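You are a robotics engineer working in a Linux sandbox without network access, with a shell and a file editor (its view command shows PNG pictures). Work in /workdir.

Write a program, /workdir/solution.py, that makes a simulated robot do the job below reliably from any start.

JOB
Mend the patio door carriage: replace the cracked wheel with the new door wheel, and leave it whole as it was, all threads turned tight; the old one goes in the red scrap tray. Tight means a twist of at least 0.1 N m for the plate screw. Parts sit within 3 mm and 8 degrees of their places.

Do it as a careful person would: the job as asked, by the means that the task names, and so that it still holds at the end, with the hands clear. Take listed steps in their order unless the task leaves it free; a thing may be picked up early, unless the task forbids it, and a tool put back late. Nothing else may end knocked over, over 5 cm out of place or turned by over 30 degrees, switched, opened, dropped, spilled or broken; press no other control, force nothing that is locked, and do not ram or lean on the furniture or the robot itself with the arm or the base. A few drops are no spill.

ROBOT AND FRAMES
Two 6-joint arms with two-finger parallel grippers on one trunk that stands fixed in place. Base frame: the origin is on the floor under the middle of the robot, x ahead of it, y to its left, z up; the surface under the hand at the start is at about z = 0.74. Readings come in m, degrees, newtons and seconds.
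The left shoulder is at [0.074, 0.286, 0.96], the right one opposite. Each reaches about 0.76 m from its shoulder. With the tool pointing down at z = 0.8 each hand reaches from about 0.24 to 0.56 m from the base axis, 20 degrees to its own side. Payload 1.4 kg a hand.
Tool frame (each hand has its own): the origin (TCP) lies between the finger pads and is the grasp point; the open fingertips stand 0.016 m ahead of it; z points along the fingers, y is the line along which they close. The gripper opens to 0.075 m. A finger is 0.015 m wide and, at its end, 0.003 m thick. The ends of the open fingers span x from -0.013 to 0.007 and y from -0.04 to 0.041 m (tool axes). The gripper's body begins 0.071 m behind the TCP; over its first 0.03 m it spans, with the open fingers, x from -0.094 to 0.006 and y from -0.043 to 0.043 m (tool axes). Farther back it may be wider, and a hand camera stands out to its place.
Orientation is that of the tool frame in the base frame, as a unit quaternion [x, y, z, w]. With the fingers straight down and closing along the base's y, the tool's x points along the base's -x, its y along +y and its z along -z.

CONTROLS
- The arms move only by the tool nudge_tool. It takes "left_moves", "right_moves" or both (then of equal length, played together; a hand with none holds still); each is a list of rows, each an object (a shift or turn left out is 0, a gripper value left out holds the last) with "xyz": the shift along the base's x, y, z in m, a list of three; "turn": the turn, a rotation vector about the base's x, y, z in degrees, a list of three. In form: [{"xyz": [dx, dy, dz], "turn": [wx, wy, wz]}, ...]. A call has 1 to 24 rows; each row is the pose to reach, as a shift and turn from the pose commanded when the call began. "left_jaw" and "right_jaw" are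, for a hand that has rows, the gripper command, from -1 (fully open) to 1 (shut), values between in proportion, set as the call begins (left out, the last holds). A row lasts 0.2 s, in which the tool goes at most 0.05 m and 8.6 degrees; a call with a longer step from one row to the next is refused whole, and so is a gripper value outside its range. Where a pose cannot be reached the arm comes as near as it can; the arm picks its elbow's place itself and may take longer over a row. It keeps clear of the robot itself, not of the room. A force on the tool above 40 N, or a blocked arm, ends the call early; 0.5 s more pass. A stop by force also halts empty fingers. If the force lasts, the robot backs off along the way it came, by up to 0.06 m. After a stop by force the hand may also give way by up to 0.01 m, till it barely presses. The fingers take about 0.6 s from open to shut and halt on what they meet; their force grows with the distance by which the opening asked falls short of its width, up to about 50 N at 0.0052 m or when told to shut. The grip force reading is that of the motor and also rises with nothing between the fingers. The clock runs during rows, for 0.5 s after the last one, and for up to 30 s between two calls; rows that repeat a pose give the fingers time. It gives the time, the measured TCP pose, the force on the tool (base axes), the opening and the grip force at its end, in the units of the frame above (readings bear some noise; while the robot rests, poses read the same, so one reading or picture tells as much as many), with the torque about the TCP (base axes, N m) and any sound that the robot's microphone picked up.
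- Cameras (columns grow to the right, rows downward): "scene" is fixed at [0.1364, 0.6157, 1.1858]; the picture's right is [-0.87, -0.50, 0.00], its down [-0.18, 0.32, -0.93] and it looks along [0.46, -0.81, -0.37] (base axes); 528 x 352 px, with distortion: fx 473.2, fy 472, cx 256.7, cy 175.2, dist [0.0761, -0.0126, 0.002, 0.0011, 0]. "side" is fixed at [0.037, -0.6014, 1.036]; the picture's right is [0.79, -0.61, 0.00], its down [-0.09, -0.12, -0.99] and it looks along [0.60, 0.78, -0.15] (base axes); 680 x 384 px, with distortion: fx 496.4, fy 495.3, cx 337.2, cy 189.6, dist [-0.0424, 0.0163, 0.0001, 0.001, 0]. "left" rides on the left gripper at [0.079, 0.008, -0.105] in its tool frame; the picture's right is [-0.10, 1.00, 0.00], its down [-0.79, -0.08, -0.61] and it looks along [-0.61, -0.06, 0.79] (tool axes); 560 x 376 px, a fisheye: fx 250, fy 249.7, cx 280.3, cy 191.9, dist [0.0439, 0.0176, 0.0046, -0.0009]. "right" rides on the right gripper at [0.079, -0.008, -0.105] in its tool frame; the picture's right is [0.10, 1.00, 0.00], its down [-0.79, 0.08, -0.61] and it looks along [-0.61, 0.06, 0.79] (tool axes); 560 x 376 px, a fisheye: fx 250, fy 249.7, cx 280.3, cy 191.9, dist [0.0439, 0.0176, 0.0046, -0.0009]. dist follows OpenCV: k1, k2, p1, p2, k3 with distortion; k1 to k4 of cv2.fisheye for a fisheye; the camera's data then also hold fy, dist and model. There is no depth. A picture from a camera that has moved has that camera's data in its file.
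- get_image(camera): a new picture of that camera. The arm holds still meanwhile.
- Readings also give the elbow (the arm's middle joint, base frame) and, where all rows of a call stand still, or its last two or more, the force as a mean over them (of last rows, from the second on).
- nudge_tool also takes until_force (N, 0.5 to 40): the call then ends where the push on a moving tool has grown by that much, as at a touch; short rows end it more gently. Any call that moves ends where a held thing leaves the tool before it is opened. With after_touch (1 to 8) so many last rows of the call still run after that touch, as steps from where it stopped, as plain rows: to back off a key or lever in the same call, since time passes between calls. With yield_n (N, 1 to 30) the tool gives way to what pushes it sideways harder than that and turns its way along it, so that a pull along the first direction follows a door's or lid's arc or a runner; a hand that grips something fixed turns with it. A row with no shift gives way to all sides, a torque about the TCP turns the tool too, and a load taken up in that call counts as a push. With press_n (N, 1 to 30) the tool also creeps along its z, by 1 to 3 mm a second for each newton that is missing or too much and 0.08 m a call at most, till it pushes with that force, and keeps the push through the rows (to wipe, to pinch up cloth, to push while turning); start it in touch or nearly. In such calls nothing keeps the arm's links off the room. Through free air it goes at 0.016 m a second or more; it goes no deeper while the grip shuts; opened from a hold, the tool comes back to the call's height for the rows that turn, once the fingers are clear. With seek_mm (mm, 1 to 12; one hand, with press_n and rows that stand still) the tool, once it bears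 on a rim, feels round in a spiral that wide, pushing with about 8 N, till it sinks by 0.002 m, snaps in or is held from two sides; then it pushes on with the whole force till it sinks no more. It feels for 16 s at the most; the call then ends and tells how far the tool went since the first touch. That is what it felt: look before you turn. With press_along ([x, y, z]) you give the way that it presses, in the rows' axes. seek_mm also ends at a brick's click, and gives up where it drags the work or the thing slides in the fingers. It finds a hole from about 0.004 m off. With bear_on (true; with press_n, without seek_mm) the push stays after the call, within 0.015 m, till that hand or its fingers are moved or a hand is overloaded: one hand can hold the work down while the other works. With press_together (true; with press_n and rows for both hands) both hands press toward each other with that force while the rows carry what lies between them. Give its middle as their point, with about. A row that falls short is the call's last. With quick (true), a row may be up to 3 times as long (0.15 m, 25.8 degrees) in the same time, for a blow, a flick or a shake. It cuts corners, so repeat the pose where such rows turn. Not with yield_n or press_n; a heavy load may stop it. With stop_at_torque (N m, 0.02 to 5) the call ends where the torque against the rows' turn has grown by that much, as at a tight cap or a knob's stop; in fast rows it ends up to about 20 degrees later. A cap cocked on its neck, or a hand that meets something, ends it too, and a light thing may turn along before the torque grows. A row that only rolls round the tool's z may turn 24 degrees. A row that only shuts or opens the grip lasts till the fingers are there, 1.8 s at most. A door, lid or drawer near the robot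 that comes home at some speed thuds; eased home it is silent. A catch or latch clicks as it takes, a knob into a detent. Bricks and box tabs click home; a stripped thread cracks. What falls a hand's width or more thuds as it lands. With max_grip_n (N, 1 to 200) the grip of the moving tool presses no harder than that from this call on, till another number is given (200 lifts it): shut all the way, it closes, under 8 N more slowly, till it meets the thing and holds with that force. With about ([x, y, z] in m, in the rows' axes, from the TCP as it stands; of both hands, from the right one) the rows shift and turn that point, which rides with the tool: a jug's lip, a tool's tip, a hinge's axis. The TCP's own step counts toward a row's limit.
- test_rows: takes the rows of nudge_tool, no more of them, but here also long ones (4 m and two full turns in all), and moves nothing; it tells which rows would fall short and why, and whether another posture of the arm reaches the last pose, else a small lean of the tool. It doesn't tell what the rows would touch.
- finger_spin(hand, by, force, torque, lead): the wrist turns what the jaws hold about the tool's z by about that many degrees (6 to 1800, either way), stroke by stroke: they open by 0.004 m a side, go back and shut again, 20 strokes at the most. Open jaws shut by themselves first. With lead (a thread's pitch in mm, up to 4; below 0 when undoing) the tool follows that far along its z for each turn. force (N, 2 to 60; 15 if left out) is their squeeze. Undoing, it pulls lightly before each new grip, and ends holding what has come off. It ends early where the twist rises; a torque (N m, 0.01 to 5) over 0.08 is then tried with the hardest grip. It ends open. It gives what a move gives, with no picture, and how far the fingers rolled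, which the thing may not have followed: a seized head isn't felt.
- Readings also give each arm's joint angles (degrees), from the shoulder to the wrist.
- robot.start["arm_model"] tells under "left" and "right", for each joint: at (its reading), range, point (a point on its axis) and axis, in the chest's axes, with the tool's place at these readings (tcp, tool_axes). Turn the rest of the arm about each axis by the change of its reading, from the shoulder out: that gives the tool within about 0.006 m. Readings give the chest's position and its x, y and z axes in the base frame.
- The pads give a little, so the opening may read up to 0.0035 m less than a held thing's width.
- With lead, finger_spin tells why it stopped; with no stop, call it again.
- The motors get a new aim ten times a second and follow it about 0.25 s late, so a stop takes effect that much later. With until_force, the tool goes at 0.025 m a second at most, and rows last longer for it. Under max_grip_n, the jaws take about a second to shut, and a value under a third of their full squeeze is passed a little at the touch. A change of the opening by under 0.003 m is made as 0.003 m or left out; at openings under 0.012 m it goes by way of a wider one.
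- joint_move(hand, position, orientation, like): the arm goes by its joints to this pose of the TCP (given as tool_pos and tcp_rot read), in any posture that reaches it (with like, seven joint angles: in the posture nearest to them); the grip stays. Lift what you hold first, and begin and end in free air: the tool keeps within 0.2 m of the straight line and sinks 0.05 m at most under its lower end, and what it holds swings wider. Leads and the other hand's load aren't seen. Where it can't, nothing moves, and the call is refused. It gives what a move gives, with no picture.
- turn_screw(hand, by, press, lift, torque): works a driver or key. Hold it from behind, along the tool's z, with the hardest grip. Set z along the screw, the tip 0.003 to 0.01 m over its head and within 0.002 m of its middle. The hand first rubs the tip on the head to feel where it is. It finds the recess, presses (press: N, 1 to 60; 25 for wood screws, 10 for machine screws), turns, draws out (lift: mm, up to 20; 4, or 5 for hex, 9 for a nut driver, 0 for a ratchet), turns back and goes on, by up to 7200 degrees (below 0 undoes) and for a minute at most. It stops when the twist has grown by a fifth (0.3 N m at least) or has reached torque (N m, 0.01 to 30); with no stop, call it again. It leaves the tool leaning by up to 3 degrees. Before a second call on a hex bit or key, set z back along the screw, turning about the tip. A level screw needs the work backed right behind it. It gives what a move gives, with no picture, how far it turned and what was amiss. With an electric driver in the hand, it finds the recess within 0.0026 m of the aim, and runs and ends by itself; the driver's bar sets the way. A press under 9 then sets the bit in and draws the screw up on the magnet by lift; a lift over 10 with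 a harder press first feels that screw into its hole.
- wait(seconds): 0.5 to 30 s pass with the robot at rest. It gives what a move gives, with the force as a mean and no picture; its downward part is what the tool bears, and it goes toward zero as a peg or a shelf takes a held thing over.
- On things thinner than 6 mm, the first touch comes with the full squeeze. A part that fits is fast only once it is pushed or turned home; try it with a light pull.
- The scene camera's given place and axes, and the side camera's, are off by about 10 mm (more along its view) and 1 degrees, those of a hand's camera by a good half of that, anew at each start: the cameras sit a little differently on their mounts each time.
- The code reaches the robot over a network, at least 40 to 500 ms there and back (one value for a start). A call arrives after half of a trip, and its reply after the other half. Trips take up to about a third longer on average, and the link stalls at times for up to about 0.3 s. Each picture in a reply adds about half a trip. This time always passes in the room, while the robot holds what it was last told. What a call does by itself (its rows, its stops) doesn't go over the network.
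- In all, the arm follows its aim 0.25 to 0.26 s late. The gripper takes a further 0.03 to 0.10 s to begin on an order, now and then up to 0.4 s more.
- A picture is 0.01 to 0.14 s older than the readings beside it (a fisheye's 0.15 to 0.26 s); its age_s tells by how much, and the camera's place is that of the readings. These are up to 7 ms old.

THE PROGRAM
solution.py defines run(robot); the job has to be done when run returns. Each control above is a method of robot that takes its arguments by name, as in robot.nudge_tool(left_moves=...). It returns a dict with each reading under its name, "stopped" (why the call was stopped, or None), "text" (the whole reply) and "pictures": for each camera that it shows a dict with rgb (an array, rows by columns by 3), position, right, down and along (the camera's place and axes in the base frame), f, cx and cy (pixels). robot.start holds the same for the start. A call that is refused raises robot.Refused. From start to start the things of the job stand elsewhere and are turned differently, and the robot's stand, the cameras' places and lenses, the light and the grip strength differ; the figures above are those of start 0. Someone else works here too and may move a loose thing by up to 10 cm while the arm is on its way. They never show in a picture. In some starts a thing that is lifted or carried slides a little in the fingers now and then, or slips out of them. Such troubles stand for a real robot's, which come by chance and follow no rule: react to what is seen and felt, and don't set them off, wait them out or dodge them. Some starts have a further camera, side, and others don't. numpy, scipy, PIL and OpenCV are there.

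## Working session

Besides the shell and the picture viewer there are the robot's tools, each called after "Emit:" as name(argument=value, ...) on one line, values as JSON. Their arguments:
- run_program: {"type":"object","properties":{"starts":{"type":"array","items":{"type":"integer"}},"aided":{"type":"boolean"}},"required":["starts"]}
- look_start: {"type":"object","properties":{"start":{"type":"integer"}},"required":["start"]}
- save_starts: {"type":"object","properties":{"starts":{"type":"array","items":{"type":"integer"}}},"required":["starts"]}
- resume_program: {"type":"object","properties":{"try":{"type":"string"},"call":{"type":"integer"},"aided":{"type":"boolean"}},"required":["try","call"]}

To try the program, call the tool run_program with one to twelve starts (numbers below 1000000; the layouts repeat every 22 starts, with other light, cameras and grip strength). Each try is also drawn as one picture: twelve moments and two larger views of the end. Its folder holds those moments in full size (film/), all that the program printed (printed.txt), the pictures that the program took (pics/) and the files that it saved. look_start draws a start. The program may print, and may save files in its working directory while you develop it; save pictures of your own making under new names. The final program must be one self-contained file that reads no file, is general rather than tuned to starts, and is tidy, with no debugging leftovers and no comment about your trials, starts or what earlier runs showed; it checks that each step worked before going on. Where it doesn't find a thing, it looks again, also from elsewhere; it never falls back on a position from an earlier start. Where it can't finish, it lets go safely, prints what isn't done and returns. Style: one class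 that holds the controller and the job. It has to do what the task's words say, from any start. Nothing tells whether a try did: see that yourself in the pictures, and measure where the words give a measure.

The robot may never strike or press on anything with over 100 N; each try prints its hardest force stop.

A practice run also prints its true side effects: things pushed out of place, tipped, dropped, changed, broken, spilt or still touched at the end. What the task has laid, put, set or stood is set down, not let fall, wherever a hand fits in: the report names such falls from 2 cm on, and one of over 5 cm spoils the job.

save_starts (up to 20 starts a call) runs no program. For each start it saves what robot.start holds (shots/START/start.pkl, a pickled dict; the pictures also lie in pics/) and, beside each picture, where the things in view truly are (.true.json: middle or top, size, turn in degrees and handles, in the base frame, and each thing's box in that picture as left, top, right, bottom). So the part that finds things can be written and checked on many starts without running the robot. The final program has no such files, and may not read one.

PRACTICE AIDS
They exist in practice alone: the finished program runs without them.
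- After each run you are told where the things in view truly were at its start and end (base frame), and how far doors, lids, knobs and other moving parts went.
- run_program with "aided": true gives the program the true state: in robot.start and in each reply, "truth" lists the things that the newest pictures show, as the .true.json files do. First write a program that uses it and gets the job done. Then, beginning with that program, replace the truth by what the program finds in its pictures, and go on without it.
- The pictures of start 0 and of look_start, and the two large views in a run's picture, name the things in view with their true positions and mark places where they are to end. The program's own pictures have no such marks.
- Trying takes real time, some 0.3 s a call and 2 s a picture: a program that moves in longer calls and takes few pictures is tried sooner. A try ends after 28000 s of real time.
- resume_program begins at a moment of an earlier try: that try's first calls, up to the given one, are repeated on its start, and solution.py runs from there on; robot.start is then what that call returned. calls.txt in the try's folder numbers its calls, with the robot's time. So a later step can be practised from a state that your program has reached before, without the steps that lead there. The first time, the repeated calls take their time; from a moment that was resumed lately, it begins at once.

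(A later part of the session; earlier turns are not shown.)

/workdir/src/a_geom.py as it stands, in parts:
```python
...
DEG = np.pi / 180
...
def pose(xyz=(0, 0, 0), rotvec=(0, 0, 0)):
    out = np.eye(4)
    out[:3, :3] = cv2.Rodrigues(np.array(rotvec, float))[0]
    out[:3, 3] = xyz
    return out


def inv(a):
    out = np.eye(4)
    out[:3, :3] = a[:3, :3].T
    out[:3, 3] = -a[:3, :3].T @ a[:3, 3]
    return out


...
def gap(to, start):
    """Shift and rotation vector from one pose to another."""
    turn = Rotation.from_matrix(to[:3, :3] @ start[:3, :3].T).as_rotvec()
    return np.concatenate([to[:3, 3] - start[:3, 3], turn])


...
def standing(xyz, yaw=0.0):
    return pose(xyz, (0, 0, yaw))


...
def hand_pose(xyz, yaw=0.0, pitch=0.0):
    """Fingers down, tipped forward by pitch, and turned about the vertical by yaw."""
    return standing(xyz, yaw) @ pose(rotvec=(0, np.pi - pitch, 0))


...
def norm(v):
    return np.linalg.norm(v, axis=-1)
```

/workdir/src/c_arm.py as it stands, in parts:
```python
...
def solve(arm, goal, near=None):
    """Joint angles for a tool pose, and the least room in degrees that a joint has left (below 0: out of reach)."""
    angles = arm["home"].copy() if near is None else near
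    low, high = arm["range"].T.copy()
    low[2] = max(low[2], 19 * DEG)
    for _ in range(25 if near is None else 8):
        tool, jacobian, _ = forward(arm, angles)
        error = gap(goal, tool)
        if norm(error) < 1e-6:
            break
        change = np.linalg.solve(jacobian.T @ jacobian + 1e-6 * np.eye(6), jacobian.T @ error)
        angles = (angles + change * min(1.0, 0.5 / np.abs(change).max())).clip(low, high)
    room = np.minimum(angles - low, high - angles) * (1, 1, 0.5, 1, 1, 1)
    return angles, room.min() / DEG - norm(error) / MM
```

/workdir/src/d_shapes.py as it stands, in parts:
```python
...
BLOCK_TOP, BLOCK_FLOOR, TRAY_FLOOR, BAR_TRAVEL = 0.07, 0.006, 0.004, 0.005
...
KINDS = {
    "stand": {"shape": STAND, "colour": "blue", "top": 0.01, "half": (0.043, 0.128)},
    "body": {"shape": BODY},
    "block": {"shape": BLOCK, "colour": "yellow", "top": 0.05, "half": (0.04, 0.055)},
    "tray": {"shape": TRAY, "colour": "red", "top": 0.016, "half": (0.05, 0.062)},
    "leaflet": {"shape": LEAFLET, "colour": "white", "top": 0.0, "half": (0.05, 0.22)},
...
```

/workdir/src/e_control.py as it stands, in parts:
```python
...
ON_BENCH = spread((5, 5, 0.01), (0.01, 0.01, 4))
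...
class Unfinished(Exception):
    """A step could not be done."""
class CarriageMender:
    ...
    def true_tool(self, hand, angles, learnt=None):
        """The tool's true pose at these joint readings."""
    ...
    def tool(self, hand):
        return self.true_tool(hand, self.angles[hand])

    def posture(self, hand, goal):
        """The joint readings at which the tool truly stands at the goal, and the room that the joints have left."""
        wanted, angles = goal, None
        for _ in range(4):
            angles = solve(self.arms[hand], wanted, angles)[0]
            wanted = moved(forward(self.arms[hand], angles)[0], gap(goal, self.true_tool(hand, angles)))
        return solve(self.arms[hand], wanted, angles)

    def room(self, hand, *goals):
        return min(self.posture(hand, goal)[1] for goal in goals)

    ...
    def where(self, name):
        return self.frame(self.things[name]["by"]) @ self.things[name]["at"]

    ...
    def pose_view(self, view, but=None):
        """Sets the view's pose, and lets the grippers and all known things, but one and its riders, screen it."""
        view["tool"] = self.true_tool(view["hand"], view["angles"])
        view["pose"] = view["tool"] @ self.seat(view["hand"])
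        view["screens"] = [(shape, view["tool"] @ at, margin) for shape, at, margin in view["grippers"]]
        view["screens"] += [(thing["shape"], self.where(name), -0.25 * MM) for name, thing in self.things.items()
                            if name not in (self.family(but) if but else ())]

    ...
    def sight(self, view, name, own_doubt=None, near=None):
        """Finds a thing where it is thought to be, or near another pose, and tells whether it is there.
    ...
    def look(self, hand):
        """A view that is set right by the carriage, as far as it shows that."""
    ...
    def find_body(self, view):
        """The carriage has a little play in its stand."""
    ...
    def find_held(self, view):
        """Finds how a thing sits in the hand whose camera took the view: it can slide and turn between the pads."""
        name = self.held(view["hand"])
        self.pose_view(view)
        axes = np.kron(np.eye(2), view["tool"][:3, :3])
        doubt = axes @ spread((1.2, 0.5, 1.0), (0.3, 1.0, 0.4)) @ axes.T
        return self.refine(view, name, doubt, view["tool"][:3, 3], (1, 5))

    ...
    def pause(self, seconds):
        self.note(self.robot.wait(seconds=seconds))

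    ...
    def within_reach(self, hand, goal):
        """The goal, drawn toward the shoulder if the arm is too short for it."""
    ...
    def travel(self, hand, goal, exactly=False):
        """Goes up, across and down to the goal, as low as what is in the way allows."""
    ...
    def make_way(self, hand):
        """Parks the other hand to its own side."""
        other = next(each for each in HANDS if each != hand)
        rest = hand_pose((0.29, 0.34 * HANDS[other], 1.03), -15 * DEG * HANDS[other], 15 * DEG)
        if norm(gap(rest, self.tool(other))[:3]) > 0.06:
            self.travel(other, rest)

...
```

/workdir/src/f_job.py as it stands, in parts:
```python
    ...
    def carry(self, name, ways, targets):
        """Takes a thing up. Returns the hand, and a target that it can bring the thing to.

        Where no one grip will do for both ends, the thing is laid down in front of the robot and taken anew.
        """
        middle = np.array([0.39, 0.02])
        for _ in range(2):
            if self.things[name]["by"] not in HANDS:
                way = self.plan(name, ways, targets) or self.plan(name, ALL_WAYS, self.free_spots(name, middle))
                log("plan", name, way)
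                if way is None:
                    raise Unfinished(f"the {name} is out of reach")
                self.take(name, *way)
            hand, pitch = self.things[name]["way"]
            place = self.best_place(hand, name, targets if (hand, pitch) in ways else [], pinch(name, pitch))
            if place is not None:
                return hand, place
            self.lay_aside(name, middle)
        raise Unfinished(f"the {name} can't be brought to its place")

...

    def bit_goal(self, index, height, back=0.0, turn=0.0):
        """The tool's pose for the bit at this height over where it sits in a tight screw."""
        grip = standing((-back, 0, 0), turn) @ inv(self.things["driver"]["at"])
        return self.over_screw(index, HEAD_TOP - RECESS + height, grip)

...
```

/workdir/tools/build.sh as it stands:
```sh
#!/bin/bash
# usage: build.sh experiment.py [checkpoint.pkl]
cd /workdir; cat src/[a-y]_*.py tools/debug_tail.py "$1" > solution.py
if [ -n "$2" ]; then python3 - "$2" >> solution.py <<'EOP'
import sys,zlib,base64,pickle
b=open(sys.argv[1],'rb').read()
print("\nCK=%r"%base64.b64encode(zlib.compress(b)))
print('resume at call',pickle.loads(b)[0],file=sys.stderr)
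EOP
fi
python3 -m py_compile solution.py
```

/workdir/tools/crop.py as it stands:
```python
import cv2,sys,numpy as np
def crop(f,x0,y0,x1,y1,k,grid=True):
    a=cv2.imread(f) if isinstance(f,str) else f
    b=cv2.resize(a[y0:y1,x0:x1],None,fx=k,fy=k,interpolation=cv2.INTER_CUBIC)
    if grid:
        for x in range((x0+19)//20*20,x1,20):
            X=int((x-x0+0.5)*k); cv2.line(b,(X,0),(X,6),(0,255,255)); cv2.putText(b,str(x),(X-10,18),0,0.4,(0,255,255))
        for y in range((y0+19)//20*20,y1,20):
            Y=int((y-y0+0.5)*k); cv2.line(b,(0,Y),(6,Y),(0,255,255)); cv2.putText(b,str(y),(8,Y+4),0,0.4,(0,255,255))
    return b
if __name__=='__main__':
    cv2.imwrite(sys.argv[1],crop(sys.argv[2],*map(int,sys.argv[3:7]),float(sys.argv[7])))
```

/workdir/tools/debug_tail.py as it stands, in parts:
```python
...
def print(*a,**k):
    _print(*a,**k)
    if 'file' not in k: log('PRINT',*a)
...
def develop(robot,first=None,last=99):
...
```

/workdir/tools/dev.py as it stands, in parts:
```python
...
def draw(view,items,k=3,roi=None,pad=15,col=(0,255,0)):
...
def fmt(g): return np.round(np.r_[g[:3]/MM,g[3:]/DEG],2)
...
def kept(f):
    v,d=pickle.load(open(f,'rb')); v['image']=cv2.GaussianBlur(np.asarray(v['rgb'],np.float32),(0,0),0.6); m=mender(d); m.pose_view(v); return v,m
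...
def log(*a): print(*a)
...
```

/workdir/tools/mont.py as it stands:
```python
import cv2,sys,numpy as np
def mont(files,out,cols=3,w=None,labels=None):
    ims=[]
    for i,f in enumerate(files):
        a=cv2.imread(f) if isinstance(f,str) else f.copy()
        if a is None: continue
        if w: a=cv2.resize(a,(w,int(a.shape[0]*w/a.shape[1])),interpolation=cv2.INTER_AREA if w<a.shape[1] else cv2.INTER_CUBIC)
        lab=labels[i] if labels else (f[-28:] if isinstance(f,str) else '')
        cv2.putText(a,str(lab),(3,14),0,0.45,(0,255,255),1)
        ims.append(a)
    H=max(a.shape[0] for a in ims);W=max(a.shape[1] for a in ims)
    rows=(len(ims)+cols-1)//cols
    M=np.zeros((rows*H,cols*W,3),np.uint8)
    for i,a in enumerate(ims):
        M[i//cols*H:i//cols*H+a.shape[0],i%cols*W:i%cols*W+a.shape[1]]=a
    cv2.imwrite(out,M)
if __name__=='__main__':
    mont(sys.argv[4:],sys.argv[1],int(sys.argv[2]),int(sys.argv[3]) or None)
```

```bash
cd /workdir; awk '/##### 4/,/##### 5/' runs/026_start3/log.txt | grep -v "^      T\|^snap" | sed 's/^ */ /' | cut -c1-200; grep -B3 -A1 "play 221" runs/026_start3/log.txt | cut -c1-150;  cat > /tmp/a.py <<'EOF'
exec(open('/workdir/tools/dev.py').read())
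import re
ims=[]
L=open(f'/workdir/runs/026_start1/log.txt').read()
for f in re.findall(r'snap left (v_\d+)',L.split('##### 1 ')[1])[:1]+re.findall(r'snap left (v_\d+)',L.split('##### 12')[1])[:1]:
    v,m=kept(f'/workdir/runs/026_start1/{f}.pkl'); m.pose_view(v,'driver')
    ims.append(draw(v,[(KINDS['driver']['shape'],m.where('driver'))],k=1.3,roi=(0,0,560,376)))
cv2.imwrite('/workdir/view/a.png',np.hstack(ims))
EOF
rm view/a.png; python3 /tmp/a.py
```

```text
 ##### 4 put the driver back
 travel right [ 0.5661 -0.3779  0.9948] lift 0 least 20
 play 79 right 24 [0.5, -0.1, 1.0, -0.2, -0.1, -0.2] [-1.5, 0.3, -3.1] 0.0417   
 play 80 right 4 [0.4, -0.3, 1.6, -0.1, -0.4, -0.1] [-1.0, -0.9, -3.6] 0.0417   
 sight right stand 0.69 558 [-1.4, 0.4, -0.3, 0.0, -0.0, 0.0] 1.5
 refine driver 0.73 67 [0.2, 0.0, -0.3, 0.2, -0.3, -0.0] 1
 sight right block 0.92 109 [-2.4, -0.5, 0.7, -0.1, -0.1, 0.1] 0.5
 travel right [ 0.6094 -0.3576  0.9951] lift 0 least 20
 play 82 right 15 [0.2, -0.5, 1.0, -0.1, -0.1, 0.2] [0.5, 1.1, -3.0] 0.0417   
 sight right stand 0.66 355 [-0.8, -0.4, 0.9, 0.0, 0.1, 0.1] 0.9
 refine driver 0.76 71 [-1.2, -0.4, -3.3, 1.5, -3.3, 0.3] 5
 sight right block 0.89 64 [-0.1, -0.1, 0.7, -0.1, -0.0, -0.1] 0.3
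 align [-9.8 -4.3 10.1]
 play 84 right 21 [-8.4, 1.4, 6.9, 0.1, 1.9, -0.7] [0.7, -0.9, -0.5] 0.0417   
 align [-200.1   20.8 -141.5]
 play 85 right 13 [-8.0, 1.2, 6.6, 0.0, 1.8, -0.7] [0.5, 0.1, 0.5] 0.0417   
 align [-199.6   20.5 -141.9]
 play 86 right 13 [-8.3, 1.8, 5.6, 0.1, 2.0, -0.7] [-1.6, 0.8, -0.6] 0.0417   
 align [-200.3   21.  -142.5]
 play 87 right 13 [-8.0, 1.4, 5.7, 0.2, 1.8, -0.6] [2.4, -0.1, 3.2] 0.0417   
 align [-199.7   20.9 -142.6]
 play 88 right 13 [-9.0, 1.6, 3.6, 0.4, 2.2, -0.4] [-2.6, 0.4, 1.4] 0.0417   
 align [-201.    21.2 -143.9]
 play 89 right 13 [-6.4, 1.6, 4.2, 0.1, 1.5, -0.6] [1.9, 0.8, 3.2] 0.0417   
 play 90 right 10 [18.7, -3.8, -5.4, -1.0, -4.4, 1.2] [-2.3, 0.9, -3.2] 0.0417   
 >> into the block [-68.8, 8.5, -126.3, 2.7, 23.6, 1.1]  driver@[2.3, -228.1, -54.9] 
 play 91 right 16 [20.9, -5.3, -8.5, -1.5, -3.7, 1.3] [-5.6, 1.4, -4.9] 0.0417   
 play 92 right 2 [14.4, -4.9, -18.2, -1.2, -1.8, 1.2] [5.7, -0.8, -1.7] 0.0417   
 play 93 right 3 [22.3, -5.4, -7.2, -1.6, -4.3, 1.4] [1.8, -0.3, 0.1] 0.0746  {'max_grip_n': 200, 'right_jaw': -1.0} 
 play 94 right 5 [27.2, -6.7, -2.6, -1.9, -4.2, 1.3] [1.4, -0.2, 1.0] 0.0746   
 >> stowed  
 === checkpoint 05 call 94 clock 236.3 cpu 20
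 ##### 5 take the plate off
sight right stand 0.77 196 [0.0, 0.6, 0.2, 0.0, -0.1, 0.0] 3.2
refine new wheel 0.71 41 [-0.0, -0.2, 0.1, -0.1, 0.0, -0.0] 1
travel right [ 0.4744 -0.0643  0.8255] lift 0 least 25
      play 221 right 24 [-113.7, 114.8, 0.4, 0.2, 0.6, 33.4] [1.6, 1.0, 0.4] 0.0269 stopped in row 5 (right hand): the held thing left the tool; the c
      play 222 right 3 [-0.1, 0.1, -0.5, -0.0, 0.2, 0.0] [-0.8, -1.6, -1.0] 0.0573  {'max_grip_n': 200, 'right_jaw': -0.52} 
```

View /workdir/view/a.png

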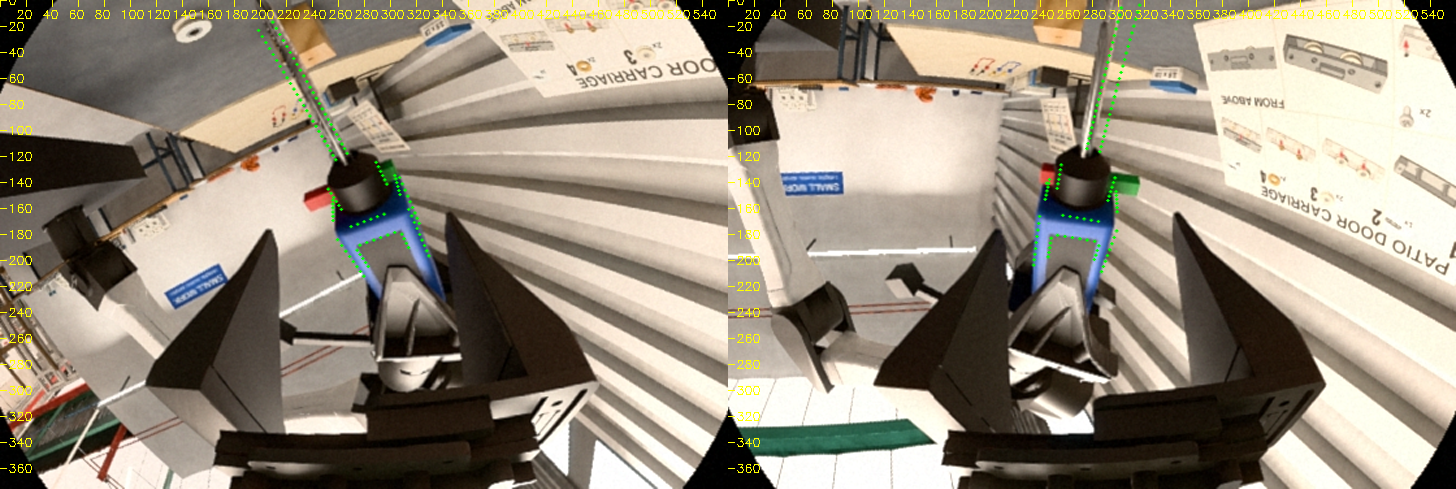

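```bash
cd /workdir; cat > /tmp/a.py <<'EOF'
exec(open('/workdir/tools/dev.py').read())
ims=[]
for f in ('v_81','v_83'):
    v,m=kept(f'/workdir/runs/026_start3/{f}.pkl'); m.sight(v,'stand'); m.find_held(v); m.pose_view(v,'driver')
    ims.append(draw(v,[(KINDS['driver']['shape'],m.where('driver'))],k=2.6,roi=(200,0,380,300)))
    print(np.degrees(Rotation.from_matrix(m.things['driver']['at'][:3,:3]).as_rotvec()))
cv2.imwrite('/workdir/view/a.png',np.hstack(ims))
EOF
rm view/a.png; python3 /tmp/a.py
```

```text
sight right stand 0.69 558 [-1.39  0.39 -0.26  0.04 -0.01  0.05] 1.5
refine driver 0.73 67 [ 0.19  0.01 -0.3   0.19 -0.34 -0.01] 1
[   0.1449 -143.3975    0.1922]
sight right stand 0.66 355 [-0.81 -0.45  0.91  0.01  0.08  0.06] 0.9
refine driver 0.76 71 [-1.21 -0.44 -3.32  1.51 -3.32  0.3 ] 5
[  -0.219  -147.0439    0.3069]
```

View /workdir/view/a.png

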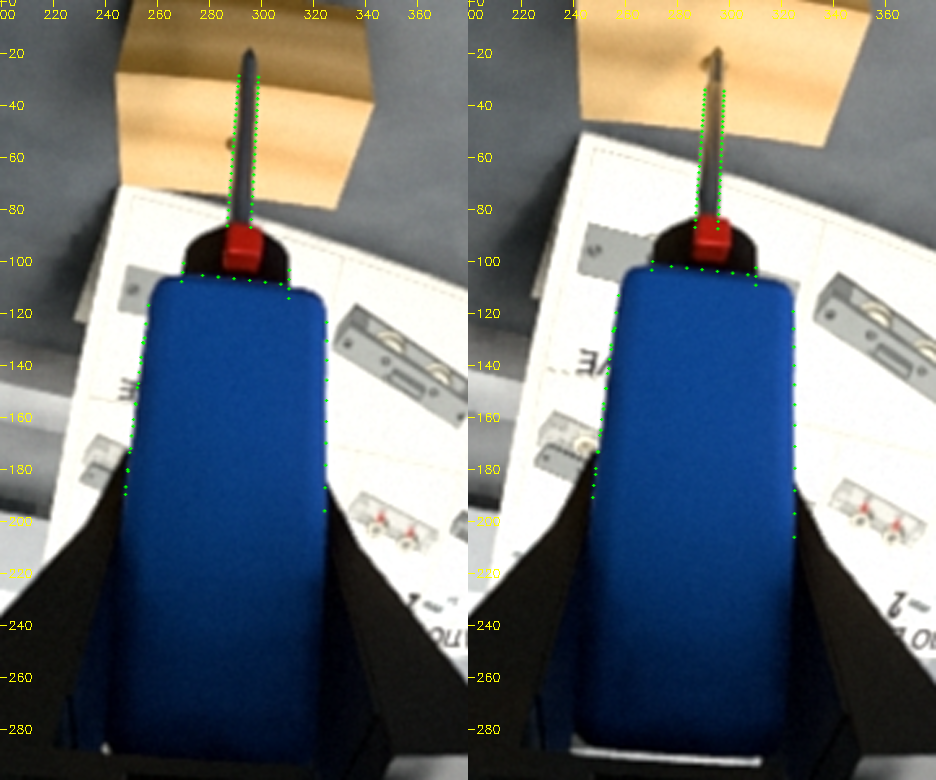

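```bash
cd /workdir; python3 - <<'EOF'
s=open('src/c_arm.py').read()
a=s.index('        change = np.linalg.solve(jacobian.T'); b=s.index('    room = np.minimum')
s=s[:a]+'''        for _ in range(2):
            change = np.linalg.solve(jacobian.T @ jacobian + 1e-6 * np.eye(6), jacobian.T @ error)
            jacobian = jacobian * ~((angles <= low) & (change < 0) | (angles >= high) & (change > 0))
        if norm(change) < 1e-5:
            break
        angles = (angles + change * min(1.0, 0.5 / np.abs(change).max())).clip(low, high)
'''+s[b:]
s=s.replace("        if norm(error) < 1e-6:\n            break\n","")
s=s.replace('''"""Joint angles for a tool pose, and''','''"""Joint angles for a tool pose or the nearest one, and''').replace(" that a joint has left (below 0: out of reach)"," that a joint has left (below 0: none)")
open('src/c_arm.py','w').write(s)

s=open('src/f_job.py').read()
a=s.index('    def bit_goal(self')
s=s[:a]+'''    def side_pose(self, point):
        """A pose from which the left hand's camera sees the driver from the side, with its tip at this point."""
        for away in (0.11, 0.15, 0.2, 0.25, 0.3, 0.35):
            for yaw in (-75, -62, -50):
                goal = standing((*point[:2], 0.9), yaw * DEG) @ hand_pose((-away, 0, 0), 0, 55 * DEG)
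                if self.room("left", goal) > 2:
                    return goal
        raise Unfinished("the left hand can't get a view of the driver")

'''+s[a:]
open('src/f_job.py','w').write(s)
EOF
cat src/c_arm.py | tail -22; cat > /tmp/a.py <<'EOF'
exec(open('/workdir/tools/dev.py').read())
v,m=kept(f'/workdir/runs/026_start3/v_83.pkl')
for dx in (0,0.01,0.02,0.05,0.1,0.3):
    g=pose((dx,0,0))@m.tool('right'); t=time.time(); a,r=m.posture('right',g); print(dx,round(r,1),fmt(gap(m.true_tool('right',a),g)),np.degrees(a).round(),round(time.time()-t,3))
for p in [(0.54,-0.294),(0.49,0.094),(0.49,-0.194),(0.63,-0.348),(0.557,-0.42),(0.44,0)]:
    g=m.side_pose(np.array(p)); print(p,g[:3,3],np.degrees(m.posture('left',g)[0]).round())
EOF
python3 /tmp/a.py
cat > exp/e11.py <<'EOF'
def run(robot):
    m=develop(robot,None,1)
    out=[]
    def note(tag,v): out.append((tag,m.robot.n,m.robot.truth))
    for index in (0,1):
        m.travel('right',m.bit_goal(index,0.016),exactly=True)
        v=m.look('right'); m.find_body(v); m.find_held(v); note('R%d'%index,v)
        p=m.where('driver')[:3,3]
        m.travel('left',m.side_pose(p)); m.pause(0.5); v=m.look('left'); note('L%d'%index,v)
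        v=m.look('right'); note('R%d'%index,v)
        m.make_way('right')
    m.travel('right',m.within_reach('right',m.where('block')@pose((0,0,BLOCK_TOP+0.018))@inv(m.things['driver']['at'])),exactly=True)
    v=m.look('right'); m.sight(v,'block',ON_BENCH); note('Rb',v)
    m.travel('left',m.side_pose(m.where('driver')[:3,3])); m.pause(0.5); v=m.look('left'); note('Lb',v)
    pickle.dump(out,open('out.pkl','wb'))
EOF
tools/build.sh exp/e11.py
```

```text
        carry = carry @ twist(np.concatenate([np.zeros(3), axis * turn]), point)
    tool, axes, points = carry @ arm["tool"], np.array(axes), np.array(points)
    return tool, np.hstack([np.cross(axes, tool[:3, 3] - points), axes]).T, points


def solve(arm, goal, near=None):
    """Joint angles for a tool pose or the nearest one, and the least room in degrees that a joint has left (below 0: none)."""
    angles = arm["home"].copy() if near is None else near
    low, high = arm["range"].T.copy()
    low[2] = max(low[2], 19 * DEG)
    for _ in range(25 if near is None else 8):
        tool, jacobian, _ = forward(arm, angles)
        error = gap(goal, tool)
        for _ in range(2):
            change = np.linalg.solve(jacobian.T @ jacobian + 1e-6 * np.eye(6), jacobian.T @ error)
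            jacobian = jacobian * ~((angles <= low) & (change < 0) | (angles >= high) & (change > 0))
        if norm(change) < 1e-5:
            break
        angles = (angles + change * min(1.0, 0.5 / np.abs(change).max())).clip(low, high)
    room = np.minimum(angles - low, high - angles) * (1, 1, 0.5, 1, 1, 1)
    return angles, room.min() / DEG - norm(error) / MM

0 6.1 [-0. -0.  0. -0.  0.  0.] [ -9.  51.  31.  67.  72. -28.] 0.007
0.01 -2.9 [-2.42  0.51 -1.43 -0.   -0.04 -0.01] [ -9.  57.  19.  72.  72. -28.] 0.006
0.02 -11.3 [-9.33  1.92 -5.36 -0.01 -0.15 -0.03] [ -9.  58.  19.  71.  72. -28.] 0.006
0.05 -36.5 [-30.75   5.95 -16.57  -0.03  -0.49  -0.1 ] [ -8.  60.  19.  69.  72. -28.] 0.007
0.1 -79.4 [-68.4   11.99 -33.35  -0.05  -1.07  -0.22] [ -8.  62.  19.  66.  73. -27.] 0.008
0.3 -380.8 [-366.99  -15.04   66.92    0.43    3.85    1.87] [-12.  47.  19.  88.  69. -33.] 0.012
(0.54, -0.294) [ 0.5115 -0.1877  0.9   ] [ 40.  68.  32.  31.  59. -22.]
(0.49, 0.094) [0.4615 0.2003 0.9   ] [ -3.  27.  98.  39.  35. -71.]
(0.49, -0.194) [ 0.4615 -0.0877  0.9   ] [ 35.  38.  86.   9.  55. -26.]
(0.63, -0.348) [ 0.5361 -0.1714  0.9   ] [ 40.  64.  40.  23.  69. -13.]
(0.557, -0.42) [ 0.4631 -0.2434  0.9   ] [50. 62. 44. 20. 77. -7.]
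(0.44, 0) [0.4115 0.1063 0.9   ] [ 12.  16. 117.  15.  41. -49.]
```

```bash
cd /workdir; ls; wc -l src/*.py; cat tools/build.sh; cat exp/e11.py; cat tools/debug_tail.py
```

```text
__pycache__
exp
pics
runs
shots
solution.py
src
start0
tools
view
   80 src/a_geom.py
  283 src/b_vision.py
   43 src/c_arm.py
  149 src/d_shapes.py
  445 src/e_control.py
  471 src/f_job.py
 1471 total
#!/bin/bash
# usage: build.sh experiment.py [checkpoint.pkl]
cd /workdir; cat src/[a-y]_*.py tools/debug_tail.py "$1" > solution.py
if [ -n "$2" ]; then python3 - "$2" >> solution.py <<'EOP'
import sys,zlib,base64,pickle
b=open(sys.argv[1],'rb').read()
print("\nCK=%r"%base64.b64encode(zlib.compress(b)))
print('resume at call',pickle.loads(b)[0],file=sys.stderr)
EOP
fi
python3 -m py_compile solution.py
def run(robot):
    m=develop(robot,None,1)
    out=[]
    def note(tag,v): out.append((tag,m.robot.n,m.robot.truth))
    for index in (0,1):
        m.travel('right',m.bit_goal(index,0.016),exactly=True)
        v=m.look('right'); m.find_body(v); m.find_held(v); note('R%d'%index,v)
        p=m.where('driver')[:3,3]
        m.travel('left',m.side_pose(p)); m.pause(0.5); v=m.look('left'); note('L%d'%index,v)
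        v=m.look('right'); note('R%d'%index,v)
        m.make_way('right')
    m.travel('right',m.within_reach('right',m.where('block')@pose((0,0,BLOCK_TOP+0.018))@inv(m.things['driver']['at'])),exactly=True)
    v=m.look('right'); m.sight(v,'block',ON_BENCH); note('Rb',v)
    m.travel('left',m.side_pose(m.where('driver')[:3,3])); m.pause(0.5); v=m.look('left'); note('Lb',v)
    pickle.dump(out,open('out.pkl','wb'))


import pickle, base64, zlib, traceback, time
np.set_printoptions(precision=4,suppress=True,linewidth=200)
def fmt(g): return np.round(np.r_[g[:3]/MM,g[3:]/DEG],1).tolist()
_log=open('log.txt','w')
def log(*a): print(*a,file=_log,flush=True)
_print=print
def print(*a,**k):
    _print(*a,**k)
    if 'file' not in k: log('PRINT',*a)
class Counted:
    def __init__(s,robot,n=0): s.r=robot; s.n=n; s.start=robot.start; s.Refused=robot.Refused; s.last=robot.start; s.truth=robot.start.get('truth',[])
    def __getattr__(s,k):
        f=getattr(s.r,k)
        def g(**a):
            out=f(**a); s.n+=1; s.last=out; s.truth=out.get('truth',[])
            return out
        return g
def _state(m): 
    d={k:v for k,v in m.__dict__.items() if k not in('robot',)}
    d['state']={k:v for k,v in d['state'].items() if k!='pictures'}
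    d['things']={n:{k:v for k,v in t.items() if k in('at','by','way')} for n,t in d['things'].items()}
    return d
def checkpoint(m,name):
    pickle.dump((m.robot.n,_state(m)),open(f'ck_{name}.pkl','wb')); log('=== checkpoint',name,'call',m.robot.n,'clock',m.state['clock'],'cpu',round(time.process_time()))
def restore(robot):
    n,d=pickle.loads(zlib.decompress(base64.b64decode(CK)))
    m=CarriageMender.__new__(CarriageMender); m.__dict__.update(d); m.robot=Counted(robot,n)
    m.things={n:dict(KINDS[n],**t) for n,t in m.things.items()}
    m.__dict__.setdefault('screw_rise',[0.0,0.0])
    return m
def log_view(m,view):
    log('snap',view['hand'],'v_%d'%m.robot.n)
    pickle.dump(({k:v for k,v in view.items() if k not in('edge maps','image','screens')},_state(m)),open(f'v_{m.robot.n}.pkl','wb'))
def tail(m):
    import re
    L=[l for l in m.state['text'].split('\n') if not re.match(r'(clock|left_|right_|chest |(left|right) joints allow)',l)]
    return ' '.join(L)[:200]
def log_play(m,hand,rows,options):
    log('      play',m.robot.n,hand,len(rows),fmt(gap(m.command(hand,m.angles[hand]),m.sent[hand])),m.state[hand+'_wrist_force'],m.width(hand),m.state['stopped'] or '',options or '',tail(m))
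def log_truth(m,what,*a):
    est=''
    for h in HANDS:
        n=m.held(h)
        if n: est+=f' {n}@{np.round(apply(inv(m.where("body")),m.where(n)[:3,3])/MM,1).tolist()}'
    log('>>',what,*a,est,tail(m))
    T=m.robot.truth
    b=[t for t in T if t['name']=='carriage body']
    if b: m.body_truth=np.array(b[0]['centre'][:2]+[BENCH])
    o=getattr(m,'body_truth',np.zeros(3))
    skip=('leaflet','red scrap tray','electric cross screwdriver')
    if T: log('      T',' | '.join(f"{t['name'][-7:] if t['name'][:3]!='way' else 'bar'} {np.round((np.array(t.get('pivot',t.get('centre')))-o)/MM).astype(int).tolist()} {t.get('tilt',t.get('now'))}" for t in T if t['name'] not in skip and 'centre' in t))
def develop(robot,first=None,last=99):
    if 'CK' in globals(): m=restore(robot); first=m.next_step if first is None else first
    else:
        m=CarriageMender(Counted(robot)); first=0
    try:
        if 'CK' not in globals():
            m.attempt(m.survey); m.next_step=0; checkpoint(m,'00')
            for n in ('stand','block','tray','new wheel','leaflet'): log(n,m.where(n)[:3,3],round(heading(m.where(n))/DEG))
        for i,(what,*step) in list(enumerate(m.steps()))[first:last]:
            log('#####',i,what); m.attempt(*step); m.next_step=i+1; checkpoint(m,'%02d'%(i+1))
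    except Exception:
        print(traceback.format_exc()[-700:])
    return m
```

```bash
cd /workdir; cat src/a_geom.py src/b_vision.py
```

```text
"""Mends the patio door carriage: swaps the cracked wheel for the new one."""
import re
from functools import lru_cache
from itertools import chain, combinations

import cv2
import numpy as np
from scipy.spatial import ConvexHull
from scipy.spatial.transform import Rotation

MM = 0.001
DEG = np.pi / 180
UP = np.array([0.0, 0.0, 1.0])


# ---------------------------------------------------------------- poses (4 x 4 matrices)

def pose(xyz=(0, 0, 0), rotvec=(0, 0, 0)):
    out = np.eye(4)
    out[:3, :3] = cv2.Rodrigues(np.array(rotvec, float))[0]
    out[:3, 3] = xyz
    return out


def inv(a):
    out = np.eye(4)
    out[:3, :3] = a[:3, :3].T
    out[:3, 3] = -a[:3, :3].T @ a[:3, 3]
    return out


def apply(a, points):
    return np.asarray(points, float) @ a[:3, :3].T + a[:3, 3]


def twist(step, pivot):
    """The motion that turns by step[3:] about the pivot and shifts by step[:3]."""
    out = pose(rotvec=step[3:6])
    out[:3, 3] = pivot - out[:3, :3] @ pivot + step[:3]
    return out


def gap(to, start):
    """Shift and rotation vector from one pose to another."""
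    turn = Rotation.from_matrix(to[:3, :3] @ start[:3, :3].T).as_rotvec()
    return np.concatenate([to[:3, 3] - start[:3, 3], turn])


def moved(a, step):
    return twist(np.asarray(step, float), a[:3, 3]) @ a


def raised(a, height):
    return pose((0, 0, height)) @ a


def heading(a):
    return np.arctan2(a[1, 0] - a[0, 1], a[0, 0] + a[1, 1])


def standing(xyz, yaw=0.0):
    return pose(xyz, (0, 0, yaw))


def upright(a, height):
    return standing((a[0, 3], a[1, 3], height), heading(a))


def hand_pose(xyz, yaw=0.0, pitch=0.0):
    """Fingers down, tipped forward by pitch, and turned about the vertical by yaw."""
    return standing(xyz, yaw) @ pose(rotvec=(0, np.pi - pitch, 0))


def unit(v):
    return v / (np.linalg.norm(v, axis=-1, keepdims=True) + 1e-12)


def norm(v):
    return np.linalg.norm(v, axis=-1)


# ---------------------------------------------------------------- shapes
# A shape is a list of pieces. A piece may have: "planes", a convex solid that hides what is behind it;
# "edges", points with tangents; "side", the wall of an upright cylinder, whose outline depends on the view.

def solid(corners):
    return {"planes": np.unique(ConvexHull(corners).equations.round(7), axis=0), "corners": np.array(corners)}


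def line(a, b, step=4 * MM, trim=1 * MM):
    a, b = np.array(a, float), np.array(b, float)
    length = norm(b - a)
    count = max(1, int(round(length / step)))
    along = (trim + (np.arange(count) + 0.5) / count * (length - 2 * trim))[:, None]
    return {"edges": np.hstack([a + along * unit(b - a), np.tile(unit(b - a), (count, 1))])}


def circle(x, y, z, radius, count=24):
    angle = (np.arange(count) + 0.5) * 2 * np.pi / count
    c, s, o = np.cos(angle), np.sin(angle), np.zeros(count)
    return {"edges": np.stack([x + radius * c, y + radius * s, z + o, -s, c, o], 1)}


def outline(corners, **spacing):
    return [line(a, b, **spacing) for a, b in zip(corners, list(corners[1:]) + [corners[0]])]


def rectangle(x0, x1, y0, y1, z):
    return [(x0, y0, z), (x1, y0, z), (x1, y1, z), (x0, y1, z)]


def box(x0, x1, y0, y1, z0, z1, edges="tbs", **spacing):
    """A box with the edges of its (t)op, (b)ottom and (s)ides."""
    low, high = rectangle(x0, x1, y0, y1, z0), rectangle(x0, x1, y0, y1, z1)
    out = [solid(low + high)]
    out += outline(high, **spacing) if "t" in edges else []
    out += outline(low, **spacing) if "b" in edges else []
    out += [line(a, b, **spacing) for a, b in zip(low, high)] if "s" in edges else []
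    return out


def disc(x, y, z0, z1, radius, edges="tbs", count=24, step=3 * MM):
    """An upright cylinder with the edges of its (t)op, (b)ottom and (s)ide."""
    out = [solid(np.vstack([circle(x, y, z, radius, 16)["edges"][:, :3] for z in (z0, z1)]))]
    out += [circle(x, y, z, radius, count) for z, key in ((z1, "t"), (z0, "b")) if key in edges]
    if "s" in edges:
        out.append({"side": (x, y, radius, line((0, 0, z0), (0, 0, z1), step, 0)["edges"][:, 2])})
    return out


def placed(shape, at):
    """The shape as it stands at an upright pose."""
    out = []
    for piece in shape:
        if "corners" in piece:
            out.append(solid(apply(at, piece["corners"])))
        elif "edges" in piece:
            out.append({"edges": np.hstack([apply(at, piece["edges"][:, :3]), piece["edges"][:, 3:] @ at[:3, :3].T])})
        else:
            x, y, radius, heights = piece["side"]
            x, y, z = apply(at, (x, y, 0))
            out.append({"side": (x, y, radius, heights + z)})
    return out


def edge_points(shape, eye):
    """Points and tangents of a shape's edges for an eye in the shape's frame."""
    rows = [piece["edges"] for piece in shape if "edges" in piece]
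    for x, y, radius, heights in (piece["side"] for piece in shape if "side" in piece):
        facing = np.arctan2(eye[1] - y, eye[0] - x)
        half = np.arccos(min(1.0, radius / (np.hypot(eye[0] - x, eye[1] - y) + 1e-9)))
        for angle in (facing - half, facing + half):
            rows.append([(x + radius * np.cos(angle), y + radius * np.sin(angle), z, 0, 0, 1) for z in heights])
    return np.vstack(rows)


def outer_points(shape):
    """The corners of a shape's solids, and points between those of the simpler ones."""
    out = []
    for corners in (piece["corners"] for piece in shape if "corners" in piece):
        pairs = combinations(corners, 2) if len(corners) <= 8 else ()
        out += [corners] + [line(a, b, 0.03, 0)["edges"][:, :3] for a, b in pairs]
    return np.unique(np.vstack(out).round(4), axis=0)


def distance(points, shape, at):
    """How far, at the least, each point lies outside the shape's solids."""
    points = apply(inv(at), points)
    solids = [piece["planes"] for piece in shape if "planes" in piece]
    return np.min([(points @ planes[:, :3].T + planes[:, 3]).max(1) for planes in solids], 0)


def hidden(eye, points, shape, at, margin=-0.25 * MM):
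    """Which points the shape's solids, grown by the margin, hide from the eye."""
    back = inv(at)
    eye, points = apply(back, eye), apply(back, points)
    out = np.zeros(len(points), bool)
    for planes in (piece["planes"] for piece in shape if "planes" in piece):
        outside = planes[:, :3] @ eye + planes[:, 3] - margin
        rate = (points - eye) @ planes[:, :3].T
        cross = -outside / np.where(np.abs(rate) < 1e-12, 1e-12, rate)
        enter = np.where(rate < 0, cross, 0).max(1).clip(0)
        leave = np.where(rate >= 0, cross, 1).min(1).clip(None, 1)
        out |= enter < leave
    return out


# ---------------------------------------------------------------- pictures
# A view is a picture's dict with "pose", the camera's best known pose, and "screens", what may block the view.

def make_view(picture):
    view = dict(picture)
    axes = np.array([picture["right"], picture["down"], picture["along"]]).T
    view["read"] = pose(picture["position"], Rotation.from_matrix(axes).as_rotvec())
    view["pose"] = view["read"].copy()
    view["screens"] = []
    view["image"] = cv2.GaussianBlur(np.asarray(picture["rgb"], np.float32), (0, 0), 0.6)
    return view


def project(view, points):
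    p = apply(inv(view["pose"]), points)
    k = view.get("dist", np.zeros(5))
    if view.get("model") == "fisheye":
        radius = np.hypot(p[..., 0], p[..., 1]) + 1e-12
        angle = np.arctan2(radius, p[..., 2])
        a2 = angle ** 2
        scale = angle * (1 + a2 * (k[0] + a2 * (k[1] + a2 * (k[2] + a2 * k[3])))) / radius
        x, y = p[..., 0] * scale, p[..., 1] * scale
        off = angle > 1.15
    else:
        a, b = p[..., 0] / p[..., 2], p[..., 1] / p[..., 2]
        r2 = a * a + b * b
        scale = 1 + r2 * (k[0] + r2 * (k[1] + r2 * k[4]))
        x = a * scale + 2 * k[2] * a * b + k[3] * (r2 + 2 * a * a)
        y = b * scale + k[2] * (r2 + 2 * b * b) + 2 * k[3] * a * b
        off = (p[..., 2] <= 0) | (r2 > 1.2)
    pixels = np.stack([view["f"] * x + view["cx"], view.get("fy", view["f"]) * y + view["cy"]], -1)
    pixels[off] = -1000
    return pixels


def in_frame(view, pixels, border=3):
    rows, columns = view["image"].shape[:2]
    return ((pixels > border) & (pixels < (columns - 1 - border, rows - 1 - border))).all(-1)


def in_sight(view, points):
    flat = np.reshape(points, (-1, 3))
    seen = in_frame(view, project(view, flat))
    for shape, at, margin in view["screens"]:
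        seen[seen] = ~hidden(view["pose"][:3, 3], flat[seen], shape, at, margin)
    return seen.reshape(np.shape(points)[:-1])


def sample(image, pixels):
    flat = np.asarray(pixels, np.float32).reshape(-1, 2)
    padded = np.zeros((-(-len(flat) // 512) * 512 or 512, 2), np.float32)
    padded[:len(flat)] = flat
    out = cv2.remap(image, padded.reshape(-1, 512, 2), None, cv2.INTER_LINEAR, borderMode=cv2.BORDER_REPLICATE)
    return out.reshape(len(padded), -1)[:len(flat)].reshape(np.shape(pixels)[:-1] + image.shape[2:])


def visible_edges(view, shape, at):
    """The shape's edge points that the view should show, in the shape's frame, with their normals in the picture."""
    eye = view["pose"][:3, 3]
    edges = edge_points(shape, apply(inv(at), eye))
    points = apply(at, edges[:, :3])
    keep = in_sight(view, points)
    keep[keep] = ~hidden(eye, points[keep], shape, at)
    edges, points = edges[keep], points[keep]
    tangents = unit(project(view, points + 1e-5 * edges[:, 3:] @ at[:3, :3].T) - project(view, points))
    return edges[:, :3], tangents[:, ::-1] * (1, -1)


def edge_strength(view, pixels, normals, reach):
    """Colour change per pixel across each edge point, at half-pixel offsets along its normal."""
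    offsets = np.arange(-np.ceil(2 * reach) - 2, np.ceil(2 * reach) + 3) / 2
    across = pixels[:, None] + offsets[None, :, None] * normals[:, None]
    along = (normals[:, ::-1] * (1, -1))[:, None]
    colours = sum(sample(view["image"], across + k * along) for k in (-1, 0, 1)) / 3
    return offsets[1:-1], norm(colours[:, 2:] - colours[:, :-2])


def find_edges(view, pixels, normals, reach):
    """For each edge point the offset of the likeliest edge along its normal, and that edge's weight."""
    offsets, strength = edge_strength(view, pixels, normals, reach)
    before, here, after = strength[:, :-2], strength[:, 1:-1], strength[:, 2:]
    peaks = (here >= before) & (here > after) & (here > 4)
    merit = peaks * np.sqrt(here.clip(0, 60)) * np.exp(-1.5 * (offsets[1:-1] / reach) ** 2)
    index = (np.arange(len(pixels)), merit.argmax(1))
    bend = np.minimum(before[index] - 2 * here[index] + after[index], -1e-6)
    offset = offsets[1:-1][index[1]] + (0.25 * (before[index] - after[index]) / bend).clip(-0.25, 0.25)
    return offset, peaks[index] * ((here[index] - 4) / 14).clip(0, 1)


def spread(shift, turn):
    """Covariance of a twist from its standard deviations in mm and degrees (one value or three each)."""
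    return np.diag(np.concatenate([np.ones(3) * shift * MM, np.ones(3) * turn * DEG]) ** 2)


def fit(views, shape, guess, doubt, pivot=None, start=None, reaches=(5, 3.5, 2.5, 2, 1.5, 1.5)):
    """Lays the shape's edges on those in the views. doubt is the covariance of the guess, as a twist about the pivot.

    Returns the pose "at", its covariance "doubt", the "share" of the edges that was found and their "count".
    """
    pivot = guess[:3, 3] if pivot is None else pivot
    prior = np.linalg.inv(doubt)
    step = np.zeros(6) if start is None else np.array(start, float)
    nudges = 1e-5 * np.eye(6)
    result = {"at": guess, "doubt": doubt, "share": 0.0, "count": 0.0, "step": np.zeros(6), "surprise": 0.0}
    for reach in reaches:
        at = twist(step, pivot) @ guess
        nudged = np.array([twist(step + nudge, pivot) @ guess for nudge in nudges])
        slopes, offsets, weights = [np.zeros((0, 6))], [[]], [[]]
        for view in views:
            local, normals = visible_edges(view, shape, at)
            if len(local):
                pixels = project(view, apply(at, local))
                shifted = project(view, local @ nudged[:, :3, :3].transpose(0, 2, 1) + nudged[:, None, :3, 3])
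                slopes.append((((shifted - pixels) * normals).sum(-1) / 1e-5).T.clip(-1e5, 1e5))
                offset, weight = find_edges(view, pixels, normals, reach)
                offsets.append(offset)
                weights.append(weight)
        slopes, offsets, weights = np.vstack(slopes), np.concatenate(offsets), np.concatenate(weights)
        if len(offsets) < 6:
            return result
        change = np.zeros(6)
        for width in (reach, reach * 0.6, reach * 0.4, reach * 0.4):
            trust = weights / (1 + ((offsets - slopes @ change) / width) ** 2) ** 2
            information = slopes.T @ (slopes * trust[:, None]) + prior
            change = np.linalg.solve(information, slopes.T @ (trust * offsets) - prior @ step)
        step = step + change
        count = float((weights * np.exp(-0.5 * ((offsets - slopes @ change) / 0.6) ** 2)).sum())
        result = {"at": twist(step, pivot) @ guess, "doubt": np.linalg.inv(information), "step": step,
                  "share": count / len(offsets), "count": count, "surprise": float(step @ prior @ step)}
    return result


def search(views, shape, guess, doubt, pivot=None, draws=1500, tries=4):
    """Like fit, but first looks through all the poses that the doubt allows for good places to start from."""
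    pivot = guess[:3, 3] if pivot is None else pivot
    root = np.linalg.cholesky(doubt)
    rng = np.random.default_rng(0)
    seen = [(view,) + visible_edges(view, shape, guess) for view in views]
    seen = [(view, local[::len(local) // 150 + 1], normals[::len(local) // 150 + 1])
            for view, local, normals in seen if len(local)]

    def merit(draw, blur):
        steps = draw @ root.T
        turns = Rotation.from_rotvec(steps[:, 3:]).as_matrix().transpose(0, 2, 1)
        total = -0.004 * (draw ** 2).sum(1)
        for view, local, normals in seen:
            pixels = project(view, (apply(guess, local) - pivot) @ turns + pivot + steps[:, None, :3])
            total += sample_edge_map(view, blur, pixels, normals).mean(1) / len(seen)
        return total

    crowd = rng.normal(size=(draws, 6))
    crowd[0] = 0
    leaders = crowd[np.argsort(-merit(crowd, 3.0))[:12]]
    for blur, stride in ((3.0, 0.4), (3.0, 0.25), (2.0, 0.2), (2.0, 0.12), (1.0, 0.1), (1.0, 0.05)):
        crowd = leaders[:, None] + stride * rng.normal(size=(len(leaders), 50, 6)) * (np.arange(50) > 0)[:, None]
        merits = merit(crowd.reshape(-1, 6), blur).reshape(len(leaders), -1)
        leaders = crowd[np.arange(len(leaders)), merits.argmax(1)][np.argsort(-merits.max(1))]
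    fits = [fit(views, shape, guess, doubt, pivot, root @ draw) for draw in leaders[:tries]]
    return max(fits, key=lambda found: found["share"] - 0.002 * found["surprise"])


def sample_edge_map(view, blur, pixels, normals):
    """How much edge of the right direction lies near each pixel."""
    maps = view.setdefault("edge maps", {})
    if blur not in maps:
        dx, dy = (cv2.Sobel(view["image"], cv2.CV_32F, k, 1 - k) / 8 for k in (1, 0))
        xx, yy, xy = (dx * dx).sum(-1), (dy * dy).sum(-1), (dx * dy).sum(-1)
        size = np.sqrt(xx + yy) + 1e-6
        weight = ((size - 3) / 12).clip(0, 1) / size ** 2
        layers = np.dstack([(xx + yy) * weight, (xx - yy) * weight, 2 * xy * weight]).astype(np.float32)
        maps[blur] = cv2.GaussianBlur(layers, (0, 0), blur) * (1 + blur) / 2
    nx, ny = normals[:, 0], normals[:, 1]
    layers = sample(maps[blur], pixels)
    aligned = layers[..., 1] * (nx * nx - ny * ny) + layers[..., 2] * 2 * nx * ny
    return np.minimum(0.8 * aligned + 0.2 * layers[..., 0], 0.7) * in_frame(view, pixels)
```

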